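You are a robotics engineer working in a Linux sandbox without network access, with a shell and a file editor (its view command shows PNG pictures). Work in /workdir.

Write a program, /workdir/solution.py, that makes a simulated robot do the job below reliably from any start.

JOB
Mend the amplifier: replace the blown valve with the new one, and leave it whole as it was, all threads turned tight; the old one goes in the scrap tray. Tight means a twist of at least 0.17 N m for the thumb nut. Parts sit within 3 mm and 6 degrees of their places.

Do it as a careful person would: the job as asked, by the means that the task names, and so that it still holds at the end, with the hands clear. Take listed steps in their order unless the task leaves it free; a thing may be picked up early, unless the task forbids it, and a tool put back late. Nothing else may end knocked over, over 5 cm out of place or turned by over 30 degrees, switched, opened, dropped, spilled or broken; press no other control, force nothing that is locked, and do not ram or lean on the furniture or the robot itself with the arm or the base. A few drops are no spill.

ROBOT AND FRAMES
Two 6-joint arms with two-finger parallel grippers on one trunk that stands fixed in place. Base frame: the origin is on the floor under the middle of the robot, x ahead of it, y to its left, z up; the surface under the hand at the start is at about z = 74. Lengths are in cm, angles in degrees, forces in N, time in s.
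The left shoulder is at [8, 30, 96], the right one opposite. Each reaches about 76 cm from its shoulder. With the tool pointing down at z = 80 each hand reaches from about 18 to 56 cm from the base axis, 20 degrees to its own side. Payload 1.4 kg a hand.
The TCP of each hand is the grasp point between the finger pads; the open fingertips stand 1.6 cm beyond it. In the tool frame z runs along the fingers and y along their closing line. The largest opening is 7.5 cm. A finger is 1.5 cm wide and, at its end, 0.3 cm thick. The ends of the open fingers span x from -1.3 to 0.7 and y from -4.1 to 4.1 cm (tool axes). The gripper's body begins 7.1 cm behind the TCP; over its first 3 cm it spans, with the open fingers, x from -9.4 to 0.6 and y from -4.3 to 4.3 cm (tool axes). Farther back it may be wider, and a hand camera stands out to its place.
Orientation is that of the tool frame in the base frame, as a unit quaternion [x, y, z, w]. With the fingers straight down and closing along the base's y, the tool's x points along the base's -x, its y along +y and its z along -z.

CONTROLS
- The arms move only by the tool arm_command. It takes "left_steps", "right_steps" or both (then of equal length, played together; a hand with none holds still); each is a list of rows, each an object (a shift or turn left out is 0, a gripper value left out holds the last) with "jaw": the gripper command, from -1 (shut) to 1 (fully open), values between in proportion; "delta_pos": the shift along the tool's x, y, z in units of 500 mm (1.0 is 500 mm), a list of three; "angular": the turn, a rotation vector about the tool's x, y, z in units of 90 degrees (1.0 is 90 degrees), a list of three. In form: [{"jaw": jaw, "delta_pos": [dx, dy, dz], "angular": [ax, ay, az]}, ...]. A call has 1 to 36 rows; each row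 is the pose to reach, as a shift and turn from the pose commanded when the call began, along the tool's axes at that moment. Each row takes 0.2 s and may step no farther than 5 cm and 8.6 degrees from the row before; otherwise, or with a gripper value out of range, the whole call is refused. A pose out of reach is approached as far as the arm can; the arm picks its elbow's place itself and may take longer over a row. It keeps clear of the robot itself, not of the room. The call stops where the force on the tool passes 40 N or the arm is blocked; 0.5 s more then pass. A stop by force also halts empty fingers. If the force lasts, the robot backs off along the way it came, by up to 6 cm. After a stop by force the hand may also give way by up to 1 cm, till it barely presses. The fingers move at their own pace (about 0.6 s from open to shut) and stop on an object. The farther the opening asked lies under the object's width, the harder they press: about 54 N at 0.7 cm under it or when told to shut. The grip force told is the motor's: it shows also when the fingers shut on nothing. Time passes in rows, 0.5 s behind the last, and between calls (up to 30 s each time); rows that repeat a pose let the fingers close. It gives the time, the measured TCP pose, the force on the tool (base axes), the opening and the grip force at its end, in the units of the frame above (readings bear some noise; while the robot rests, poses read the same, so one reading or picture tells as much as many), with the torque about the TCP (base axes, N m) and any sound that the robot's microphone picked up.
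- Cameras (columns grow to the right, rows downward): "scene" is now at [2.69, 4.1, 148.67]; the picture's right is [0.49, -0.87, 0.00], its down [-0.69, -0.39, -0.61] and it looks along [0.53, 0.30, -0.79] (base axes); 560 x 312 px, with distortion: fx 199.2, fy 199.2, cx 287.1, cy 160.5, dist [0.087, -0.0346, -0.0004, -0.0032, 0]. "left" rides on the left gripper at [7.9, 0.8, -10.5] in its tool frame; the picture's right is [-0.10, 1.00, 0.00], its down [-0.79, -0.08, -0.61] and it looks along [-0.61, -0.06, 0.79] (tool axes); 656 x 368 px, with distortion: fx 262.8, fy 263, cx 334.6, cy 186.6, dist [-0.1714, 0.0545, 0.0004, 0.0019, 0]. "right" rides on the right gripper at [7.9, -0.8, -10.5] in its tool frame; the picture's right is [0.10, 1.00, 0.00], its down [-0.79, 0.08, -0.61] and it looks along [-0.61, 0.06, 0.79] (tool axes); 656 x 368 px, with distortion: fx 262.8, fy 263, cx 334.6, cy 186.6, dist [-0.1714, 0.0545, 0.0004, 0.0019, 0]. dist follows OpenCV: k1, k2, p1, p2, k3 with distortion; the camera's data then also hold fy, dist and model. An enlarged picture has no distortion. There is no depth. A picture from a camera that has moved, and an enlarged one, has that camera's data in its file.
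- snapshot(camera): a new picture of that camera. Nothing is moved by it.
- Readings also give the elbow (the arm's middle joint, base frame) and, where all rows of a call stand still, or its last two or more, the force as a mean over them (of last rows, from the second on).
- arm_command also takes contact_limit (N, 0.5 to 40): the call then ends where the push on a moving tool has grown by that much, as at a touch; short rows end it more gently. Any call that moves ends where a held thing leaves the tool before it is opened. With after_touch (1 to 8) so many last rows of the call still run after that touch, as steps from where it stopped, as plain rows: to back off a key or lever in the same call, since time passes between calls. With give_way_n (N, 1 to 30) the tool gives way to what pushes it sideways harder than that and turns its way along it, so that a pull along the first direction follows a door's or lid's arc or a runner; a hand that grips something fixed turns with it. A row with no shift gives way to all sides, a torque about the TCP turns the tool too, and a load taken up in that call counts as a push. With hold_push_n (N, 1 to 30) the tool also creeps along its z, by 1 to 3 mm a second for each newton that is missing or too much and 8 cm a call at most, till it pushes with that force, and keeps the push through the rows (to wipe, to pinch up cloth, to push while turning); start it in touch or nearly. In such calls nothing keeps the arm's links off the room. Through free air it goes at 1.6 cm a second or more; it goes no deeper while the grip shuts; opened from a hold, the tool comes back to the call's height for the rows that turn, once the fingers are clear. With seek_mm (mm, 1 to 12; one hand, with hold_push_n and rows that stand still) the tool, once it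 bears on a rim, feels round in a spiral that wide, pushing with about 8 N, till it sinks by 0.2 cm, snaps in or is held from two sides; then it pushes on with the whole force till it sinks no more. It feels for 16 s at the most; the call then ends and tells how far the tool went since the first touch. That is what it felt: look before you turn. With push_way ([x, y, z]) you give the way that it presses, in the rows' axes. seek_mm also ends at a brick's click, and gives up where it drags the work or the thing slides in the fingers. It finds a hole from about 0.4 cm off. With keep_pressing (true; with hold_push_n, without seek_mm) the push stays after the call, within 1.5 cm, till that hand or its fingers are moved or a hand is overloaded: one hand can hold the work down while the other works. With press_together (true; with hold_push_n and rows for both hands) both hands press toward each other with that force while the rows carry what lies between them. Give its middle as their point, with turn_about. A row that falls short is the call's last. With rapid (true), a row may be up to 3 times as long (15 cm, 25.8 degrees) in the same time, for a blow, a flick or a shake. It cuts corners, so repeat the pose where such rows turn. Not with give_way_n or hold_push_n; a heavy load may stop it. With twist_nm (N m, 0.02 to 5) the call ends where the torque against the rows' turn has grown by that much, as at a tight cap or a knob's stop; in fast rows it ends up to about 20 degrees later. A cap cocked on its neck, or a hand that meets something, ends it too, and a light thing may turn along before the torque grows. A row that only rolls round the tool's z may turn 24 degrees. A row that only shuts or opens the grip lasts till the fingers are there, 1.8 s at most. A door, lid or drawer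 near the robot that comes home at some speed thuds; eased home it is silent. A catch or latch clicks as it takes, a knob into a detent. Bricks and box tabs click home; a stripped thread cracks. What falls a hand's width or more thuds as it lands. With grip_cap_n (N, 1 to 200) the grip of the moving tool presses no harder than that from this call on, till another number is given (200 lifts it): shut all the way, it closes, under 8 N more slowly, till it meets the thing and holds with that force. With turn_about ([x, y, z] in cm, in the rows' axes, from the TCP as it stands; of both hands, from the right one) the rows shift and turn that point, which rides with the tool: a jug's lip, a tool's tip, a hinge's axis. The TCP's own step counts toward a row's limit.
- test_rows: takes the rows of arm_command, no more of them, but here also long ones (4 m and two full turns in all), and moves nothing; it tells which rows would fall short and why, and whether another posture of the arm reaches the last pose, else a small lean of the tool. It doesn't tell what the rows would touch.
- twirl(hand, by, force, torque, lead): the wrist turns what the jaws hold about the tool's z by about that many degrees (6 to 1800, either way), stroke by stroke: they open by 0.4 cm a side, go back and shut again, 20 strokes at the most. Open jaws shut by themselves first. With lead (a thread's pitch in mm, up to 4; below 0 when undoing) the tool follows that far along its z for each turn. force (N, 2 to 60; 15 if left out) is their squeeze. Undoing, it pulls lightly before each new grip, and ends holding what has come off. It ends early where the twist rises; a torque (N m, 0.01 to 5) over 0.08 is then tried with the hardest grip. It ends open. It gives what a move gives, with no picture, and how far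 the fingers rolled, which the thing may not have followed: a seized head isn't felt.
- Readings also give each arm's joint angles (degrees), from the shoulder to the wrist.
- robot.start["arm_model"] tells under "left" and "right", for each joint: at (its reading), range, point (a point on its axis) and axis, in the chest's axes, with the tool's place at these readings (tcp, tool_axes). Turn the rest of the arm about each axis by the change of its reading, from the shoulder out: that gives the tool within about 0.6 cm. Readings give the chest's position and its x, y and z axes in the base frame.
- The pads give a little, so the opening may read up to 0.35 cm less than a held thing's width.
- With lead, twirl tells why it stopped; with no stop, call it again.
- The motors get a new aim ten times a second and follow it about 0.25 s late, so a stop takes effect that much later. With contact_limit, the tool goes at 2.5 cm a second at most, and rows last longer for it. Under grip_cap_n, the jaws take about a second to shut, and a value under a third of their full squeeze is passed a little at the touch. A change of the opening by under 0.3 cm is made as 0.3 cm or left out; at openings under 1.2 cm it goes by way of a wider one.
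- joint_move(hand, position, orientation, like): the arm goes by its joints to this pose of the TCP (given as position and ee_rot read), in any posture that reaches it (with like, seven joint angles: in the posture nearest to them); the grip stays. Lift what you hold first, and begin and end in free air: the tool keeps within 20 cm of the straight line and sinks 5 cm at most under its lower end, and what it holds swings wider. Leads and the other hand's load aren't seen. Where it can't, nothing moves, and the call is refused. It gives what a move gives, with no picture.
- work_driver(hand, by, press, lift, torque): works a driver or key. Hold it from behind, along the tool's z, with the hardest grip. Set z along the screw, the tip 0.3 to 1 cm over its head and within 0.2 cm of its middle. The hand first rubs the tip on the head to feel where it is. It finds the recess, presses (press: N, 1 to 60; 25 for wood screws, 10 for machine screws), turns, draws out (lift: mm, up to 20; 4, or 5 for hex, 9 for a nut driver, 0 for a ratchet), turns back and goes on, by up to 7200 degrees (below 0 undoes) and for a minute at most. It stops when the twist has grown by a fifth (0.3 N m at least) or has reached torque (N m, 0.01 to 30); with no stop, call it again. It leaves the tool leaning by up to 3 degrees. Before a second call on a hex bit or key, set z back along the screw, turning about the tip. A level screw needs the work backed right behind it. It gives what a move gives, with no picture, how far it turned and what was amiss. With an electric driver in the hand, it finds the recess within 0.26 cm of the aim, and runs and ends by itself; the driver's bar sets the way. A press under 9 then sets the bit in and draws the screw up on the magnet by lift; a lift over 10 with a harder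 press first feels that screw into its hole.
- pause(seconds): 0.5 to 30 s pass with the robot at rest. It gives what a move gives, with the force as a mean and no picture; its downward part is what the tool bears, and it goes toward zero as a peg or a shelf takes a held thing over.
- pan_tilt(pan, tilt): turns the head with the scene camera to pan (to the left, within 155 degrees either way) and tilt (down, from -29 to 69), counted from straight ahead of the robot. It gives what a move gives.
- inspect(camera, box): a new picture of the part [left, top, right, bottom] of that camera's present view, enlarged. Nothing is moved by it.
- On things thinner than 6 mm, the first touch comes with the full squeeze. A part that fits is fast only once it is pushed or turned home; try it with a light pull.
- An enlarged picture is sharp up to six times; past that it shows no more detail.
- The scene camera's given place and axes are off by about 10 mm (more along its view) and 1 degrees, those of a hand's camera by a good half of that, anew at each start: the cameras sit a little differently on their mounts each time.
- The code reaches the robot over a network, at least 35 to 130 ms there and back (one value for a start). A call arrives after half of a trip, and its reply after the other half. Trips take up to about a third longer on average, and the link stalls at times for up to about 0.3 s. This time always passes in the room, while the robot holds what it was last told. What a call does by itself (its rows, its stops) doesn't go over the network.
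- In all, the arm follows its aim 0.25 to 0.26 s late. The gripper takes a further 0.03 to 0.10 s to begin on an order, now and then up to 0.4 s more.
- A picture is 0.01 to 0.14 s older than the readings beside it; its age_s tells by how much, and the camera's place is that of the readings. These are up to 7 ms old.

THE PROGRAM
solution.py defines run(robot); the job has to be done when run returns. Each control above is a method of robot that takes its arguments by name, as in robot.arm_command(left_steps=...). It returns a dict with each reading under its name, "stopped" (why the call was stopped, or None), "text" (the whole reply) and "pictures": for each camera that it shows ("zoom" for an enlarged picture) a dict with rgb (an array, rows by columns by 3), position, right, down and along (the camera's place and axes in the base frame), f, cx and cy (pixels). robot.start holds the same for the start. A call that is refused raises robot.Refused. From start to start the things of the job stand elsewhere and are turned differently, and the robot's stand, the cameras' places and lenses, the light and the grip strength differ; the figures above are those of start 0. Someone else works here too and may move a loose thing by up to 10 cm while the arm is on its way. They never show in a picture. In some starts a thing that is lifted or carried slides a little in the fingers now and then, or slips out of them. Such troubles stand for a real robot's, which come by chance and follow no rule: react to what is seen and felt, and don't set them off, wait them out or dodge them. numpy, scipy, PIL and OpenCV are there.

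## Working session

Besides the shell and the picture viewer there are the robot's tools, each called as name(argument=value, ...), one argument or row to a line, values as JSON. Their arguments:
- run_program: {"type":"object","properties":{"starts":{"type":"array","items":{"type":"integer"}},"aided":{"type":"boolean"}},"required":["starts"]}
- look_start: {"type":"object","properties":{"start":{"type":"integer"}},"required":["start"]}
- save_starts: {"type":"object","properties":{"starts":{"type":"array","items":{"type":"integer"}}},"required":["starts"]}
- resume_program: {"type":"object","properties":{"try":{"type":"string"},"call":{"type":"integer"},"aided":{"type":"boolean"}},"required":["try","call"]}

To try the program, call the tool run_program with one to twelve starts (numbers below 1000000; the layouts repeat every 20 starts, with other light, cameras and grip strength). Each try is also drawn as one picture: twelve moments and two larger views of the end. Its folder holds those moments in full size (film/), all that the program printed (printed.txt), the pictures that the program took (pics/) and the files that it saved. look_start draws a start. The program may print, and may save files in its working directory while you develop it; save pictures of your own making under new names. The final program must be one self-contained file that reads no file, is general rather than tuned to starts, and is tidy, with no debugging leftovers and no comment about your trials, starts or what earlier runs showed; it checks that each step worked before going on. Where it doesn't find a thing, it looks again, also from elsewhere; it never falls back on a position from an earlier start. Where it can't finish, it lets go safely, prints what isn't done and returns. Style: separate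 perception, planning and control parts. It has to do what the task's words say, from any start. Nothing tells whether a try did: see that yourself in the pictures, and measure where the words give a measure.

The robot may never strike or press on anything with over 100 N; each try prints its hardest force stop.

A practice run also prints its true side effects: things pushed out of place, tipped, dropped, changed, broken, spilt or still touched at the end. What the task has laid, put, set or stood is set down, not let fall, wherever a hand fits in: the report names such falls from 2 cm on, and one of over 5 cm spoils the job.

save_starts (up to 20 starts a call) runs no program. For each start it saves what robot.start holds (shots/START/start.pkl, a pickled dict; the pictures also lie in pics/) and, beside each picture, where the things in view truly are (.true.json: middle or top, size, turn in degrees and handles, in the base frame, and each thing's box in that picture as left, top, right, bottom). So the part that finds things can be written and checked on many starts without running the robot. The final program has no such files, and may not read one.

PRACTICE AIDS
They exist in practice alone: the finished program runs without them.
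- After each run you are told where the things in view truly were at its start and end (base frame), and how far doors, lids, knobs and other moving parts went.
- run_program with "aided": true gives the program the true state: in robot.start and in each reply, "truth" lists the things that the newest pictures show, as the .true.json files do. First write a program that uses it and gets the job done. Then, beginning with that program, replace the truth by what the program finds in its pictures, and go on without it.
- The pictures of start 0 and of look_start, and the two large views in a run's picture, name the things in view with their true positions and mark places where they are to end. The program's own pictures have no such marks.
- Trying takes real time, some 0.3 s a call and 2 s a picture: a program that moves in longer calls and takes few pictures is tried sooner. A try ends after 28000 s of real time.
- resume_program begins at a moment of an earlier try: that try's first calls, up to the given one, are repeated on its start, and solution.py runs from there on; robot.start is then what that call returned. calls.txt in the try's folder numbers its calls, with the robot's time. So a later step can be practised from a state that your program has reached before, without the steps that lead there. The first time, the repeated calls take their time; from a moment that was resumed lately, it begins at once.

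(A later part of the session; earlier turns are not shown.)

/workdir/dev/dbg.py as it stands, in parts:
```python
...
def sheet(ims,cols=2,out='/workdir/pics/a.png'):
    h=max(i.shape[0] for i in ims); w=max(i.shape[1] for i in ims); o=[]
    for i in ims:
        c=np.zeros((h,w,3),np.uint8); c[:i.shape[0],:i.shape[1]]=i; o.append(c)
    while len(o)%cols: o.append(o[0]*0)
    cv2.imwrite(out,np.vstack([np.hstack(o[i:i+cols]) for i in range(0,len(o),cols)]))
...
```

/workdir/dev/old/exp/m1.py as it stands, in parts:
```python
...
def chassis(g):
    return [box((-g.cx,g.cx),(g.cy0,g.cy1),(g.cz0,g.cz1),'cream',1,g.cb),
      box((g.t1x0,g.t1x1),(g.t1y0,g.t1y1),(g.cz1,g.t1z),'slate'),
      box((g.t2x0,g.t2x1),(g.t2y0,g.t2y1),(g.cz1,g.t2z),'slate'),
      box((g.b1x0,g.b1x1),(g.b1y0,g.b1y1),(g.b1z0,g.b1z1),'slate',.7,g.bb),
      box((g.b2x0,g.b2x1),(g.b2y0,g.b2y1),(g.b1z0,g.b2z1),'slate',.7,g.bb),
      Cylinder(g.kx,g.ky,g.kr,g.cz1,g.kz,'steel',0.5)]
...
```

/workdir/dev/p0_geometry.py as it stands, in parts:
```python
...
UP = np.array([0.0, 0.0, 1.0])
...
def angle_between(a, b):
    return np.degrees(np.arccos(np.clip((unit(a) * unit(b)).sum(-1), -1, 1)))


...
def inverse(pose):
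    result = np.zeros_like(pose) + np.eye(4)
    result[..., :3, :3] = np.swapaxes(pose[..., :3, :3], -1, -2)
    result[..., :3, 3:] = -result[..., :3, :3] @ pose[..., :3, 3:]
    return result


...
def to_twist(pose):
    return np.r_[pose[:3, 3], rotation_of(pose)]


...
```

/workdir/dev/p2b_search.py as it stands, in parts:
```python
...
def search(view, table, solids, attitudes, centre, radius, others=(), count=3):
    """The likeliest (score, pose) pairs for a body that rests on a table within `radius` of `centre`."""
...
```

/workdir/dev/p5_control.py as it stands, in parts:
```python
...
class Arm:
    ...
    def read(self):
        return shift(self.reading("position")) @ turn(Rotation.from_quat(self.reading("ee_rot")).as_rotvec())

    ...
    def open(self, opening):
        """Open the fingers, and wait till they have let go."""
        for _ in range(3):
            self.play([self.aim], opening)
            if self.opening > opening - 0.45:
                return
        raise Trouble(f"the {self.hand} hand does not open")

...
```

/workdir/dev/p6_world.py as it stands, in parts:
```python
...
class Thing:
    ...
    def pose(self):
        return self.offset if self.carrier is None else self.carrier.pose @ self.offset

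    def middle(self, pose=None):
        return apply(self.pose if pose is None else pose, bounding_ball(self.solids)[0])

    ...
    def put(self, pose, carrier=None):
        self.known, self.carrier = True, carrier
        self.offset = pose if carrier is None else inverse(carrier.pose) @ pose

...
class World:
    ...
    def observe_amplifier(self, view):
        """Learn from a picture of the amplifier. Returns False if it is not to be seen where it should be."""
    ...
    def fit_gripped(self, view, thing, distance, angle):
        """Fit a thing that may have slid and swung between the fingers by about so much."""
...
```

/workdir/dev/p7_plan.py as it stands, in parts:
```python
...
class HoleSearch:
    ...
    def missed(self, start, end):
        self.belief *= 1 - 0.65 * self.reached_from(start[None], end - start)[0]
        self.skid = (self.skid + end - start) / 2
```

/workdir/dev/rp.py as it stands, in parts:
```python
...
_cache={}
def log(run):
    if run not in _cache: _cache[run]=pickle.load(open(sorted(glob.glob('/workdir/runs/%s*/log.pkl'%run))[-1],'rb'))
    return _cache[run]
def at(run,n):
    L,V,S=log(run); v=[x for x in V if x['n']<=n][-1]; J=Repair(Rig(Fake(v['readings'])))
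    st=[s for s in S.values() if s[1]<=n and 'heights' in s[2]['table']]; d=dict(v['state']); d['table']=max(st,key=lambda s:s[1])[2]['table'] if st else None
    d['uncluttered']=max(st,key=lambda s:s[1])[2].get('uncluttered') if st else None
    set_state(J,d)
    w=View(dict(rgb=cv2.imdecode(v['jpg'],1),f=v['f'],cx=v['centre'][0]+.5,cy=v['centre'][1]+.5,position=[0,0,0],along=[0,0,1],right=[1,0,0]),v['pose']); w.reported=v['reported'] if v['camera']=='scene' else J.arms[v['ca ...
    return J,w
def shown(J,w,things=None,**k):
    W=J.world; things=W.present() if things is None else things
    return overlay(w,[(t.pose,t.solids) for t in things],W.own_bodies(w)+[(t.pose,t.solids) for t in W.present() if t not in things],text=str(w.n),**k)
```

```bash
cd /workdir && for r in 195 214; do echo "=== $r"; grep -n "TROUBLE" runs/046_start$r/trace.txt; done; n=$(grep -n "TROUBLE" runs/046_start195/trace.txt | head -1 | cut -d: -f1); sed -n "$((n-50)),$((n))p" runs/046_start195/trace.txt | cut -c1-170
```

```text
=== 195
317: 443  635.8     !! TROUBLE the new valve does not go on
354: 539  773.3     !! TROUBLE the new valve does not go on
=== 214
314: 471  711.1     !! TROUBLE the new valve does not go on
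 330  478.1   set_down(right, blown valve, @[ 23.8 -42.7  75. ])
 335  484.4     release(right, blown valve) ->  blown valve at [ 21.4  -45.06  77.01] err [-1.4   0.14  1.01] tilt 63.3/92 
 335  484.4     ->  blown valve at [ 21.4  -45.06  77.  ] err [-1.4   0.14  1.  ] tilt 92.0/92 
 336  488.4   travel(right, @[ 23.2 -54.6 102. ]) -> None  
 337  488.4   tray_is_filled(view337) -> True  
 337  488.4 == step 7
 337  488.4 fit_part(new valve)
 337  488.4   bring(new valve, ., None)
 337  488.4     transfer(new valve, .) -> r4 cost 21.3  
 337  488.4     grasp(new valve, r4, @[ 34.1 -42.1  75.7])
 338  492.0       travel(right, @[ 32.2 -47.7  80.5], 4.35) -> None  
 340  493.1         fit_resting(view340, new valve, @[ 34.1 -42.1  75.7], 0.60, 4) -> fit 0.91/128  
 340  493.1       sight(new valve, right) ->  new valve at [ 30.94 -45.03  75.41] err [-1.36  0.07 -0.09] tilt 91.6/92 
 343  495.2         fit_resting(view343, new valve, @[ 33.3 -41.8  75.5], 0.60, 4) -> fit 0.92/135  
 343  495.2       sight(new valve, right) ->  new valve at [ 30.92 -45.12  75.39] err [-1.38 -0.02 -0.11] tilt 91.2/92 
 348  498.7         fit_resting(view348, new valve, @[ 33.3 -41.9  75.5], 0.60, 4) -> fit 0.92/138  
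 348  498.7       seems_moved(right, new valve) -> False new valve at [ 30.92 -45.12  75.39] err [-1.38 -0.02 -0.11] tilt 91.2/92 
 353  504.1       close 25 width 2.80 grip 21.1
 353  504.1       -> True new valve at [ 30.92 -45.12  75.39] err [-1.68  0.18 -0.11] tilt 91.2/92 
 353  504.1     lift(right, new valve)
 355  507.0       raise_clear new valve 4.5 lags [0.38 0.35]
 355  507.0       ->  new valve at [ 31.17 -45.22  79.45] err [-1.33 -0.12 -0.05] tilt 91.2/92 
 355  507.0     transfer(new valve, .) -> r4 cost 12.8  
 355  507.0   mate(right, new valve, @[ 48.1 -22.1  79.5])
 357  516.1     travel(right, @[ 47.2 -21.4  92.6]) -> None  
 359  517.2       learn right fit 0.90/142 surprise 1.3
 359  517.2     observe_amplifier(view359) -> True  
 361  518.4       fit_gripped(view361, new valve, 0.25, 2.50) -> fit 0.88/117  
 361  518.4     sight_load(right, new valve) ->  new valve at [ 48.55 -22.43  90.78] err [-0.25 -0.83 -0.12] tilt 2.5/1 
 366  524.5     lower (1.75,2.35) -> [ 0.06 -0.12  1.77] F [-0.1  0.   0.7] [([48.2, -21.3, 85.2], 1)]
 368  525.6       learn right fit 0.88/248 surprise 1.7
 368  525.6     observe_amplifier(view368) -> True  
 371  530.1     missed([ 0.07 -0.05], [-0.6   0.24]) -> None  
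 376  537.2     missed([0.17 0.07], [-0.49  0.34]) -> None  
 381  544.5     missed([ 0.08 -0.14], [-0.48  0.08]) -> None  
 384  549.0     missed([0.23 0.01], [-0.51  0.34]) -> None  
 387  553.5     missed([ 0.29 -0.29], [ 0.24 -0.07]) -> None  
 390  558.0     missed([-0.03 -0.36], [-0.63 -0.06]) -> None  
 393  562.8     missed([ 0.25 -0.3 ], [-0.56 -0.01]) -> None  
 398  569.9     missed([0.35 0.02], [-0.33  0.42]) -> None  
 401  574.6     missed([0.48 0.26], [-0.09  0.45]) -> None  
 404  579.1     missed([ 0.18 -0.25], [0.04 0.02]) -> None  
 407  583.6     missed([ 0.11 -0.19], [-0.57  0.11]) -> None  
 410  588.1     missed([0.35 0.18], [0.25 0.34]) -> None  
 413  592.8     missed([0.18 0.13], [-0.43  0.35]) -> None  
 416  597.5     missed([ 0.23 -0.4 ], [-0.5  -0.08]) -> None  
 421  604.9     missed([ 0.41 -0.24], [-0.33  0.18]) -> None  
 426  611.9     missed([ 0.04 -0.51], [-0.5  -0.25]) -> None  
 431  619.2     missed([0.37 0.11], [0.13 0.32]) -> None  
 438  628.8     missed([ 0.65 -0.26], [-0.02  0.05]) -> None  
 443  635.8     !! TROUBLE the new valve does not go on
```

```bash
cd /workdir && sed -n 318,395p runs/046_start195/trace.txt | grep -v "missed(" | cut -c1-170; echo; n=314; sed -n "$((n-42)),$((n+42))p" runs/046_start214/trace.txt | grep -v "missed(" | cut -c1-170
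```

```text
 443  635.8 recover(new valve)
 443  635.8   back_off()
 446  640.5   survey((amplifier), ())
 450  641.6       learn scene fit 0.98/57 surprise 0.3
 450  641.6     observe_amplifier(view450) -> True  
 451  647.6     travel(right, @[ 23.2 -54.6 102. ]) -> None  
 454  648.6 fit_part(new valve)
 454  648.6   bring(new valve, ., None)
 454  648.6     transfer(new valve, .) -> r4 cost 10.3  
 454  648.6   mate(right, new valve, @[ 48.1 -22.2  79.5])
 455  655.5     travel(right, @[ 47.  -21.2  92.8]) -> None  
 457  656.5       learn right fit 0.91/152 surprise 1.5
 457  656.5     observe_amplifier(view457) -> True  
 459  657.8       fit_gripped(view459, new valve, 0.25, 2.50) -> fit 0.89/129  
 459  657.8     sight_load(right, new valve) ->  new valve at [ 47.74 -22.1   90.95] err [-0.16 -0.9   0.05] tilt 3.0/8 
 464  663.9     lower (1.75,2.35) -> [ 0.15 -0.04  1.83] F [-0.8  0.9  1. ] [([48.1, -21.2, 85.2], 5)]
 466  665.0       learn right fit 0.90/246 surprise 1.3
 466  665.0     observe_amplifier(view466) -> True  
 539  773.3     !! TROUBLE the new valve does not go on
 539  773.3 recover(new valve)
 539  773.3   back_off()
 542  778.0   survey((amplifier), ())
 546  779.1       learn scene fit 0.97/43 surprise 0.2
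 546  779.1     observe_amplifier(view546) -> True  
 547  785.1     travel(right, @[ 23.2 -54.6 102. ]) -> None  
 550  786.2 fit_part(new valve)
 550  786.2   bring(new valve, ., None)
 550  786.2     transfer(new valve, .) -> r4 cost 10.7  
 550  786.2   mate(right, new valve, @[ 48.1 -22.2  79.5])
 551  793.0     travel(right, @[ 47.  -21.3  92.6]) -> None  
 553  794.1       learn right fit 0.93/151 surprise 1.4
 553  794.1     observe_amplifier(view553) -> True  
 555  795.3       fit_gripped(view555, new valve, 0.25, 2.50) -> fit 0.65/96  
 555  795.3       fit_gripped(view555, new valve, 0.80, 12) -> fit 0.84/131  
 555  795.3     sight_load(right, new valve) ->  new valve at [ 47.6  -21.76  90.4 ] err [-0.8  -0.36 -0.1 ] tilt 12.4/15 
 560  801.6     lower (1.75,2.35) -> [ 0.18 -0.03  2.09] F [-1.   0.3  0.6] [([48.7, -22.0, 85.7], 2)]
 562  802.7       learn right fit 0.89/201 surprise 1.5
 562  802.7     observe_amplifier(view562) -> True  
 568  810.9     lower (-0.60,0.68) -> [-0.01  0.1  -0.01] F [-3.9 -0.9  3.8] [([48.8, -21.8, 83.7], 2)]
 569  811.9     ->  new valve at [ 48.09 -22.17  83.5 ] err [-0.71 -0.37 -0.2 ] tilt 0.0/2 
 572  814.9   release(right, new valve, amplifier) ->  new valve at [ 48.09 -22.17  83.5 ] err [-0.61 -0.57 -0.1 ] tilt 0.0/0 
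 572  814.9   pressing(new valve) -> (r0,@[ 48.1 -22.2  79.5])  
 572  814.9   grasp(new valve, r0, @[ 48.1 -22.2  79.5])
 573  819.6     travel(right, @[ 47.8 -22.3  90.3], 5.35) -> None  
 575  820.7       learn right fit 0.85/318 surprise 2.3
 575  820.7     observe_amplifier(view575) -> True  
 579  826.2     close 25 width 2.78 grip 22.3
 579  826.2     -> True new valve at [ 48.07 -22.18  83.5 ] err [-0.63 -0.58 -0.1 ] tilt 0.0/0 
 579  826.2   press_home(right, new valve)
 580  827.0     close 40 width 2.77 grip 32.6
 581  828.8     push 12 moved [-0.33  0.28  0.08] [-0.09  0.03 -0.25] F [ 3.  -0.3 10.2]
 582  830.5     push 21 moved [-0.52  0.93  0.12] [-0.25  0.06 -0.45] F [-4.6 -1.5 17.3]
 583  832.3     heard snap
 583  832.3     push 27 moved [-0.58  1.15  0.27] [-0.48 -0.06 -0.77] F [ 0.  -0.3 22.3]
 584  834.1     push 0 moved [-0.31  0.15  0.33] [ 0.02 -0.07 -0.14] F [-6.2 -0.9 -4. ]
 587  837.1   release(right, new valve, amplifier) ->  new valve at [ 48.07 -22.18  83.5 ] err [-0.63 -0.48 -0.  ] tilt 0.0/0 
 587  837.1   check_seated(right, new valve)
 589  838.2       learn right fit 0.82/300 surprise 1.4
 589  838.2     observe_amplifier(view589) -> True  
 591  839.5     fit_seated(view591, new valve) -> fit 0.92/148  

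 322  495.4   bring(new valve, ., None)
 322  495.4     transfer(new valve, .) -> r9 cost 18.6  
 322  495.4     grasp(new valve, r9, @[64.9  6.4 75.7])
 323  501.2       travel(right, @[62.5  0.5 80.3], 4.35) -> None  
 325  502.3         fit_resting(view325, new valve, @[64.9  6.4 75.7], 0.60, 4) -> fit 0.94/154  
 325  502.3       sight(new valve, right) ->  new valve at [63.95  2.81 75.35] err [-1.25  1.21 -0.25] tilt 92.2/92 
 328  504.6         fit_resting(view328, new valve, @[64.6  6.8 75.5], 0.60, 4) -> fit 0.92/182  
 328  504.6       seems_moved(right, new valve) -> False new valve at [63.95  2.81 75.35] err [-1.25  1.21 -0.25] tilt 92.2/92 
 333  510.6       close 25 width 2.79 grip 26.2
 333  510.6       -> True new valve at [63.95  2.81 75.35] err [-0.95  1.11 -0.15] tilt 92.2/92 
 333  510.6     lift(right, new valve)
 336  514.3       raise_clear new valve 4.5 lags [0.96 1.  ]
 336  514.3       ->  new valve at [63.71  2.77 79.72] err [-0.99  1.17 -0.08] tilt 91.7/91 
 336  514.3     transfer(new valve, .) -> r9 cost 6.7  
 336  514.3   mate(right, new valve, @[44.3  9.5 79.5])
 337  521.7     travel(right, @[43.7  9.7 93.2]) -> None  
 339  522.8       learn right fit 0.94/481 surprise 4.0
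 339  522.8     observe_amplifier(view339) -> True  
 341  524.1       fit_gripped(view341, new valve, 0.25, 2.50) -> fit 0.73/66  
 341  524.1       fit_gripped(view341, new valve, 0.80, 12) -> fit 0.86/188  
 341  524.1     sight_load(right, new valve) ->  new valve at [44.19  9.54 90.95] err [-1.31  0.64  0.65] tilt 0.1/0 
 346  530.6     lower (1.75,2.35) -> [-0.02 -0.04  1.81] F [ 3.5 10.9 -0.1] [([45.6, 9.0, 84.6], 1)]
 348  531.7       learn right fit 0.92/432 surprise 2.6
 348  531.7     observe_amplifier(view348) -> True  
 471  711.1     !! TROUBLE the new valve does not go on
 471  711.1 recover(new valve)
 471  711.1   back_off()
 474  715.7   survey((amplifier), ())
 478  716.7       learn scene fit 0.89/124 surprise 1.0
 478  716.7     observe_amplifier(view478) -> True  
 480  729.6     travel(right, @[ 23.2 -54.6 102. ]) -> None  
 483  730.6 fit_part(new valve)
 483  730.6   bring(new valve, ., None)
 483  730.6     transfer(new valve, .) -> r9 cost 10.5  
 483  730.6   mate(right, new valve, @[44.2  9.6 79.5])
 485  743.7     travel(right, @[43.7  9.7 92.4]) -> None  
 487  744.8       learn right fit 0.94/473 surprise 2.5
 487  744.8     observe_amplifier(view487) -> True  
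 489  746.1       fit_gripped(view489, new valve, 0.25, 2.50) -> fit 0.82/175  
 489  746.1     sight_load(right, new valve) ->  new valve at [43.83  9.63 90.64] err [-1.37  0.63  0.54] tilt 0.4/2 
 494  752.2     lower (1.75,2.35) -> [ 0.08 -0.04  1.68] F [ 0.1 -0.4  0.7] [([45.7, 8.9, 84.6], 2)]
 496  753.2       learn right fit 0.93/437 surprise 2.1
 496  753.2     observe_amplifier(view496) -> True  
 500  759.4     lower (-0.60,0.68) -> [ 0.02 -0.02  0.64] F [-1.1 -0.2  3.9] [([45.6, 9.0, 83.6], 1)]
 501  760.6     ->  new valve at [44.22  9.58 83.51] err [-1.38  0.58 -0.09] tilt 0.0/1 
 504  763.7   release(right, new valve, amplifier) ->  new valve at [44.22  9.58 83.51] err [-1.38  0.58 -0.09] tilt 0.0/0 
 504  763.7   pressing(new valve) -> (l0,@[44.2  9.6 79.5])  
 504  763.7   grasp(new valve, l0, @[44.2  9.6 79.5])
 505  771.6     travel(right, @[ 23.2 -54.6 102. ]) -> None  
 506  777.0     travel(left, @[44.2  9.9 90.3], 5.35) -> None  
 508  778.1       learn left fit 0.90/349 surprise 2.0
 508  778.1     observe_amplifier(view508) -> True  
 515  786.0     close 25 width 2.79 grip 20.5
 515  786.0     -> True new valve at [44.21  9.58 83.5 ] err [-1.39  0.58 -0.1 ] tilt 0.0/0 
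 515  786.0   press_home(left, new valve)
 516  786.8     close 40 width 2.79 grip 41.2
 517  788.6     push 12 moved [ 0.5  -0.04 -0.07] [-0.09  0.04 -0.31] F [-2.   0.5  9.3]
 518  790.4     push 21 moved [ 0.69 -0.06  0.06] [-0.21  0.   -0.53] F [-1.2  0.9 18. ]
 519  792.1     heard snap
 519  792.1     push 27 moved [1.22 0.23 0.08] [-0.38  0.12 -0.9 ] F [ 0.5 -0.2 22.8]
 520  794.0     push 0 moved [0.15 0.01 0.13] [-0.06  0.03 -0.15] F [ 0.2  0.  -0.6]
 523  796.9   release(left, new valve, amplifier) ->  new valve at [44.21  9.58 83.5 ] err [-1.29  0.58  0.  ] tilt 0.0/0 
 523  796.9   check_seated(left, new valve)
 525  798.0       learn left fit 0.91/345 surprise 1.4
 525  798.0     observe_amplifier(view525) -> True  
 527  799.2     fit_seated(view527, new valve) -> fit 0.92/141  
 527  799.2 == step 8
```

```bash
cd /workdir && cat > /tmp/a.py <<'E'
exec(open('/workdir/dev/rp.py').read())
ims=[]
for run,ns in (('046_start195',(359,361,368)),):
  for n in ns:
    J,w=at(run,n); ims.append(shown(J,w))
L,V,S=log('046_start214')
ns=[v['n'] for v in V if 370<v['n']<470 and v['camera']!='scene'][-3:]
for n in ns:
    J,w=at('046_start214',n); ims.append(shown(J,w))
sheet(ims,3)
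E
OMP_NUM_THREADS=1 python3 /tmp/a.py; cat dev/p4_calib.py
```

```text
# =============================================================================
# Perception: what the readings get wrong, learned from pictures of the amplifier
# =============================================================================

class Calibration:
    """A Kalman filter over the arms' and the head camera's errors and the amplifier's place.

    Each arm has fixed joint offsets, joint slack that changes as it moves, and a small
    shift of its base. The hand cameras' mounts are measured against the fingers.
    """

    OFFSET = {"left": slice(0, 6), "right": slice(15, 21)}
    SLACK = {"left": slice(6, 12), "right": slice(21, 27)}
    BASE = {"left": slice(12, 15), "right": slice(27, 30)}
    HEAD, AMPLIFIER, SIZE = slice(30, 36), slice(36, 40), 40
    SLACK_SIGMA = np.radians([0.12, 0.15, 0.15, 0.25, 0.25, 0.25])

    def __init__(self):
        self.state, self.covariance = np.zeros(self.SIZE), np.zeros((self.SIZE, self.SIZE))
        self.loosen(self.HEAD, np.r_[0.6, 0.6, 1.2, np.radians([0.7] * 3)])
        for hand in HANDS:
            self.loosen(self.SLACK[hand], self.SLACK_SIGMA)
            self.loosen_arm(hand)
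        self.mount = dict(CAMERA_MOUNT)
        self.amplifier = None

    @property
    def pose(self):
        """The frame that the amplifier's parts ride with."""
        return self.amplifier

    def place_amplifier(self, pose, distance=2.0, angle=4.0):
        self.amplifier = level(pose, TABLE)
        self.covariance[self.AMPLIFIER, :] = self.covariance[:, self.AMPLIFIER] = 0
        self.loosen_amplifier(distance, angle, 0.15)

    def loosen(self, part, sigma):
        self.covariance[part, part] += np.diag(np.square(sigma))

    def loosen_amplifier(self, distance, angle, height=0.0):
        self.loosen(self.AMPLIFIER, [distance, distance, height, np.radians(angle)])

    def loosen_arm(self, hand):
        self.loosen(self.OFFSET[hand], np.radians([1.0, 1.3, 1.3, 2.2, 2.2, 2.2]))
        self.loosen(self.BASE[hand], [0.35] * 3)

    def arm_moved(self, hand, travel):
        """The slack is forgotten as the joints turn by `travel` degrees."""
        slack, kept = self.SLACK[hand], np.exp(-0.1 - np.abs(travel) / 15)
        self.state[slack] *= kept
        self.covariance[slack, :] *= kept[:, None]
        self.covariance[:, slack] *= kept
        self.loosen(slack, np.sqrt(1 - kept ** 2) * self.SLACK_SIGMA)

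    def joint_errors(self, hand):
        return np.degrees(self.state[self.OFFSET[hand]] + self.state[self.SLACK[hand]])

    def true_tool(self, hand, read, joints):
        true = arm_frames(hand, joints + self.joint_errors(hand))[-1]
        return shift(self.state[self.BASE[hand]]) @ true @ inverse(arm_frames(hand, joints)[-1]) @ read

    def joints_for(self, hand, tool):
        """What the joints read when the tool truly stands at this pose."""
        return solve_arm(hand, shift(-self.state[self.BASE[hand]]) @ tool)[0] - self.joint_errors(hand)

    def margin(self, hand, tool):
        """Degrees to the nearest joint limit; a nearly stretched arm counts as near a limit."""
        joints, stretch = solve_arm(hand, shift(-self.state[self.BASE[hand]]) @ tool)
        return np.min([limit_margin(joints), limit_margin(joints - self.joint_errors(hand)), 5 * stretch - 1], axis=0)

    def true_camera(self, camera, reported, joints):
        """A camera's pose, from what the robot reports: the head camera's pose, or the tool's."""
        if camera == "scene":
            return reported @ from_twist(self.state[self.HEAD])
        return self.true_tool(camera, reported, joints) @ self.mount[camera]

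    def camera_jacobian(self, view):
        jacobian = np.zeros((6, self.SIZE))
        if view.camera == "scene":
            jacobian[:, self.HEAD] = adjoint(view.pose)
        else:
            twists = joint_twists(view.camera, view.joints + self.joint_errors(view.camera))
            jacobian[:, self.OFFSET[view.camera]] = jacobian[:, self.SLACK[view.camera]] = twists
            jacobian[:3, self.BASE[view.camera]] = np.eye(3)
        return jacobian

    def amplifier_jacobian(self, view):
        """How the amplifier seems to move, for this view, with each error."""
        jacobian = -self.camera_jacobian(view)
        jacobian[:, self.AMPLIFIER] = adjoint(self.amplifier)[:, [0, 1, 2, 5]]
        return jacobian

    def camera_doubt(self, view):
        jacobian = self.camera_jacobian(view)
        return jacobian @ self.covariance @ jacobian.T + spread(view.pose, 0.02, 0.1)

    def amplifier_doubt(self, view):
        jacobian = self.amplifier_jacobian(view)
        return jacobian @ self.covariance @ jacobian.T + spread(view.pose, 0.02, 0.1)

    def surprise(self, view, fit):
        """The amplifier's seen displacement, its noise, and their ratio."""
        seen = adjoint(self.amplifier) @ to_twist(inverse(self.amplifier) @ fit.pose)
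        noise = fit.covariance + spread(fit.pose @ shift(0, 0, 10), 0.015, 0.1)
        return seen, noise, np.sqrt(seen @ np.linalg.solve(self.amplifier_doubt(view) + noise, seen))

    def learn(self, view, fit):
        seen, noise, _ = self.surprise(view, fit)
        jacobian = self.amplifier_jacobian(view)
        gain = self.covariance @ jacobian.T @ np.linalg.inv(jacobian @ self.covariance @ jacobian.T + noise)
        self.state += gain @ seen
        keep = np.eye(self.SIZE) - gain @ jacobian
        self.covariance = keep @ self.covariance @ keep.T + gain @ noise @ gain.T
        *moved, turned = self.state[self.AMPLIFIER]
        self.amplifier = self.amplifier @ shift(moved) @ turn_z(np.degrees(turned))
        self.state[self.AMPLIFIER] = 0
```

View /workdir/pics/a.png

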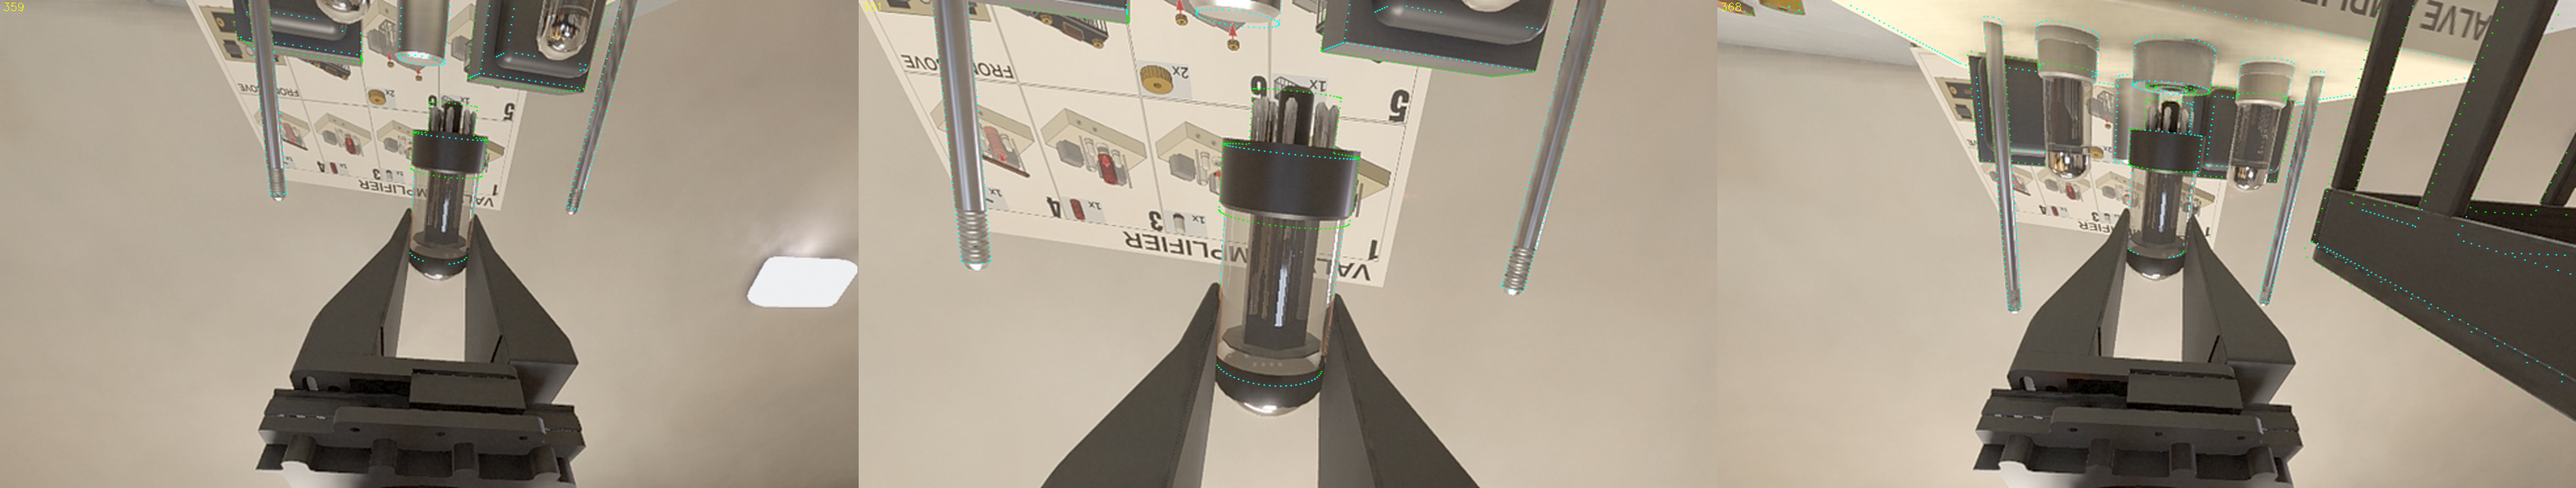

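```bash
cd /workdir && cat > dev/st7.py <<'E'
exec(open('/workdir/dev/rp.py').read())
import re
rows=[]
for d in sorted(glob.glob('/workdir/runs/04[0-6]_start*')):
    run=os.path.basename(d)
    try: T=open(d+'/trace.txt').read().split('\n')
    except Exception: continue
    idx=[i for i,l in enumerate(T) if re.search(r'mate\(\w+, new valve',l)]
    if not idx: continue
    try: L,V,S=log(run)
    except Exception: continue
    sock=None
    for v in V:
        for t in v['truth'] or []:
            if t['name']=='valve shield' and sock is None: sock=np.array(t['centre'][:2])
    for i in idx[:1]:
        seg=[]
        for l in T[i+1:]:
            if 'press_home' in l or 'TROUBLE' in l or 'release' in l: break
            seg.append(l)
        miss=sum('missed(' in l for l in seg)
        obs=[int(re.search(r'view(\d+)',l).group(1)) for l in seg if 'observe_amplifier' in l]
        fg=[int(re.search(r'view(\d+)',l).group(1)) for l in seg if 'fit_gripped' in l]
        if len(obs)<2: continue
        J,w=at(run,obs[1]); W=J.world; arm=J.arms[w.camera]
        J.world.observe_amplifier(w)
        tv=[t for t in w.truth if t['name']=='new valve']
        if not tv: continue
        est=(W.new_valve.middle()-W.chassis.pose[:3,3])[:2]; true=np.array(tv[0]['centre'][:2])-sock
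        e=est-true; y=arm.pose[:2,1]/np.linalg.norm(arm.pose[:2,1]); al=np.array([y[1],-y[0]]); cam=(W.new_valve.middle()-w.pose[:3,3]); al*=np.sign(al@cam[:2])
        print(run,arm.hand[0],'g',W.new_valve.grasp,'tilt %3.0f'%angle_between(arm.pose[:3,2],-UP),'along %5.2f across %5.2f'%(e@al,e@y),'true tilt',tv[0]['tilt'],'misses',miss,'fg',fg[0])
    _cache.clear()
E
OMP_NUM_THREADS=1 python3 dev/st7.py | sort -k6,6n
```

```text
046_start198 l g 0 tilt  12 along -0.24 across  0.04 true tilt 3 misses 0 fg 389
040_start137 l g 0 tilt  14 along  0.04 across -0.01 true tilt 3 misses 1 fg 311
045_start183 l g 0 tilt  14 along  0.02 across -0.06 true tilt 2 misses 0 fg 355
041_start146 l g 0 tilt  15 along  0.08 across  0.02 true tilt 2 misses 0 fg 290
041_start156 l g 0 tilt  15 along -0.01 across  0.07 true tilt 3 misses 0 fg 273
042_start143 l g 0 tilt  15 along -0.19 across -0.03 true tilt 1 misses 0 fg 351
045_start181 l g 0 tilt  15 along  0.02 across  0.00 true tilt 2 misses 0 fg 443
040_start133 l g 0 tilt  16 along  0.01 across  0.03 true tilt 2 misses 1 fg 301
045_start182 l g 0 tilt  16 along -0.05 across -0.00 true tilt 3 misses 0 fg 365
046_start211 l g 0 tilt  16 along -0.04 across  0.02 true tilt 3 misses 0 fg 378
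040_start135 r g 0 tilt  17 along -0.02 across -0.10 true tilt 1 misses 0 fg 342
042_start176 l g 0 tilt  17 along -0.05 across  0.02 true tilt 2 misses 0 fg 320
045_start188 l g 0 tilt  17 along -0.12 across -0.02 true tilt 2 misses 0 fg 341
046_start196 l g 0 tilt  17 along -0.00 across  0.06 true tilt 3 misses 0 fg 335
040_start138 l g 0 tilt  18 along -0.13 across -0.02 true tilt 0 misses 0 fg 331
042_start178 l g 0 tilt  18 along -0.16 across  0.00 true tilt 1 misses 0 fg 392
045_start186 l g 0 tilt  18 along  0.02 across  0.05 true tilt 2 misses 0 fg 330
040_start136 l g 0 tilt  19 along -0.01 across  0.08 true tilt 2 misses 0 fg 279
041_start148 l g 0 tilt  19 along -0.22 across  0.06 true tilt 2 misses 2 fg 305
042_start173 l g 0 tilt  19 along -0.03 across  0.04 true tilt 3 misses 0 fg 339
042_start177 l g 0 tilt  19 along -0.15 across -0.02 true tilt 2 misses 0 fg 352
046_start197 l g 0 tilt  19 along -0.05 across -0.04 true tilt 2 misses 0 fg 352
046_start213 l g 0 tilt  19 along  0.09 across  0.01 true tilt 3 misses 0 fg 343
042_start171 r g 1 tilt  29 along  0.00 across  0.08 true tilt 1 misses 0 fg 384
046_start199 r g 1 tilt  29 along  0.68 across  0.01 true tilt 13 misses 0 fg 393
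041_start144 l g 1 tilt  31 along -0.21 across -0.14 true tilt 2 misses 0 fg 341
040_start131 r g 1 tilt  32 along -0.09 across  0.05 true tilt 1 misses 0 fg 324
042_start179 r g 1 tilt  33 along -0.01 across -0.05 true tilt 2 misses 0 fg 372
040_start139 r g 1 tilt  34 along  0.01 across  0.10 true tilt 1 misses 0 fg 336
045_start184 l g 1 tilt  34 along -0.25 across  0.00 true tilt 0 misses 2 fg 407
046_start204 l g 1 tilt  34 along -0.19 across -0.05 true tilt 1 misses 0 fg 497
040_start130 r g 9 tilt  42 along -0.03 across -0.05 true tilt 3 misses 0 fg 293
045_start189 l g 9 tilt  43 along -0.10 across -0.02 true tilt 1 misses 0 fg 351
040_start149 l g 9 tilt  44 along -0.11 across  0.06 true tilt 0 misses 2 fg 310
042_start170 r g 9 tilt  44 along -0.05 across -0.09 true tilt 0 misses 0 fg 345
045_start194 r g 9 tilt  44 along -0.06 across -0.04 true tilt 0 misses 0 fg 349
046_start214 r g 9 tilt  44 along -0.06 across -0.06 true tilt 0 misses 18 fg 341
040_start134 r g 9 tilt  45 along -0.06 across  0.01 true tilt 1 misses 0 fg 301
041_start164 l g 2 tilt  45 along  0.01 across  0.02 true tilt 2 misses 0 fg 347
041_start169 l g 9 tilt  45 along -0.03 across -0.04 true tilt 0 misses 1 fg 302
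045_start180 r g 2 tilt  46 along -0.03 across -0.09 true tilt 2 misses 1 fg 386
046_start200 r g 2 tilt  46 along -0.13 across -0.08 true tilt 2 misses 0 fg 385
041_start147 l g 2 tilt  47 along -0.14 across  0.01 true tilt 1 misses 1 fg 359
045_start187 l g 2 tilt  47 along  0.06 across -0.01 true tilt 2 misses 0 fg 402
046_start210 r g 10 tilt  59 along -0.13 across -0.05 true tilt 1 misses 0 fg 338
042_start175 r g 3 tilt  60 along -0.01 across -0.06 true tilt 2 misses 0 fg 359
040_start141 r g 3 tilt  61 along -0.07 across -0.13 true tilt 2 misses 12 fg 376
041_start140 r g 3 tilt  61 along -0.04 across -0.01 true tilt 2 misses 1 fg 309
042_start145 l g 3 tilt  61 along -0.06 across  0.03 true tilt 2 misses 1 fg 359
045_start185 r g 3 tilt  63 along -0.01 across  0.06 true tilt 2 misses 1 fg 411
046_start195 r g 4 tilt  71 along  0.54 across -0.03 true tilt 1 misses 18 fg 361
041_start161 r g 4 tilt  72 along -0.16 across -0.01 true tilt 2 misses 1 fg 362
040_start132 r g 16 tilt  73 along -0.10 across  0.14 true tilt 1 misses 4 fg 313
041_start142 r g 16 tilt  73 along -0.06 across -0.02 true tilt 0 misses 0 fg 272
045_start192 r g 16 tilt  73 along -0.07 across  0.09 true tilt 1 misses 4 fg 373
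046_start212 r g 16 tilt  73 along -0.07 across  0.06 true tilt 0 misses 2 fg 368
042_start172 r g 16 tilt  74 along -0.18 across  0.06 true tilt 2 misses 5 fg 366
```

```bash
cd /workdir && cat > /tmp/a.py <<'E'
exec(open('/workdir/dev/rp.py').read())
ims=[]
for run,n in (('046_start214',341),('046_start195',361),('046_start199',393)):
    J,w=at(run,n); W=J.world; arm=J.arms[w.camera]; v=W.new_valve
    p0=v.pose
    ims.append(shown(J,w,[v]))
    for d,a in ((0.25,2.5),(0.8,12)):
        f=W.fit_gripped(w,v,d,a); print(run,d,round(f.support,2),round(f.amount),to_twist(inverse(p0)@f.pose).round(2),(inverse(arm.pose)@f.pose)[:3,3].round(2), np.sqrt(np.diag(f.covariance)).round(3))
    v.put(f.pose,arm); ims.append(shown(J,w,[v]))
sheet(ims,2)
E
OMP_NUM_THREADS=1 python3 /tmp/a.py
```

```text
046_start214 0.25 0.73 66 [-0.    0.02 -0.14  0.01  0.02  0.  ] [-4.05  0.02  4.96] [0.28 0.45 0.14 0.   0.   0.01]
046_start214 0.8 0.86 188 [ 0.04 -0.01  0.83  0.    0.01  0.  ] [-3.4  -0.01  4.24] [0.19 0.38 0.1  0.   0.   0.01]
046_start195 0.25 0.88 117 [ 0.64 -0.05 -0.1  -0.   -0.05 -0.  ] [ 5.09 -0.05  3.22] [0.84 0.73 0.55 0.01 0.01 0.01]
046_start195 0.8 0.87 116 [ 0.66 -0.05 -0.09 -0.   -0.06 -0.  ] [ 5.08 -0.05  3.24] [0.86 0.74 0.57 0.01 0.01 0.01]
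046_start199 0.25 0.73 103 [-0.47  0.14  0.41  0.01 -0.01 -0.  ] [2.89 0.14 4.91] [0.56 1.   0.32 0.01 0.01 0.01]
046_start199 0.8 0.82 133 [-0.35  0.09  0.79  0.01 -0.19 -0.  ] [2.6  0.09 4.64] [0.42 0.86 0.24 0.01 0.01 0.01]
```

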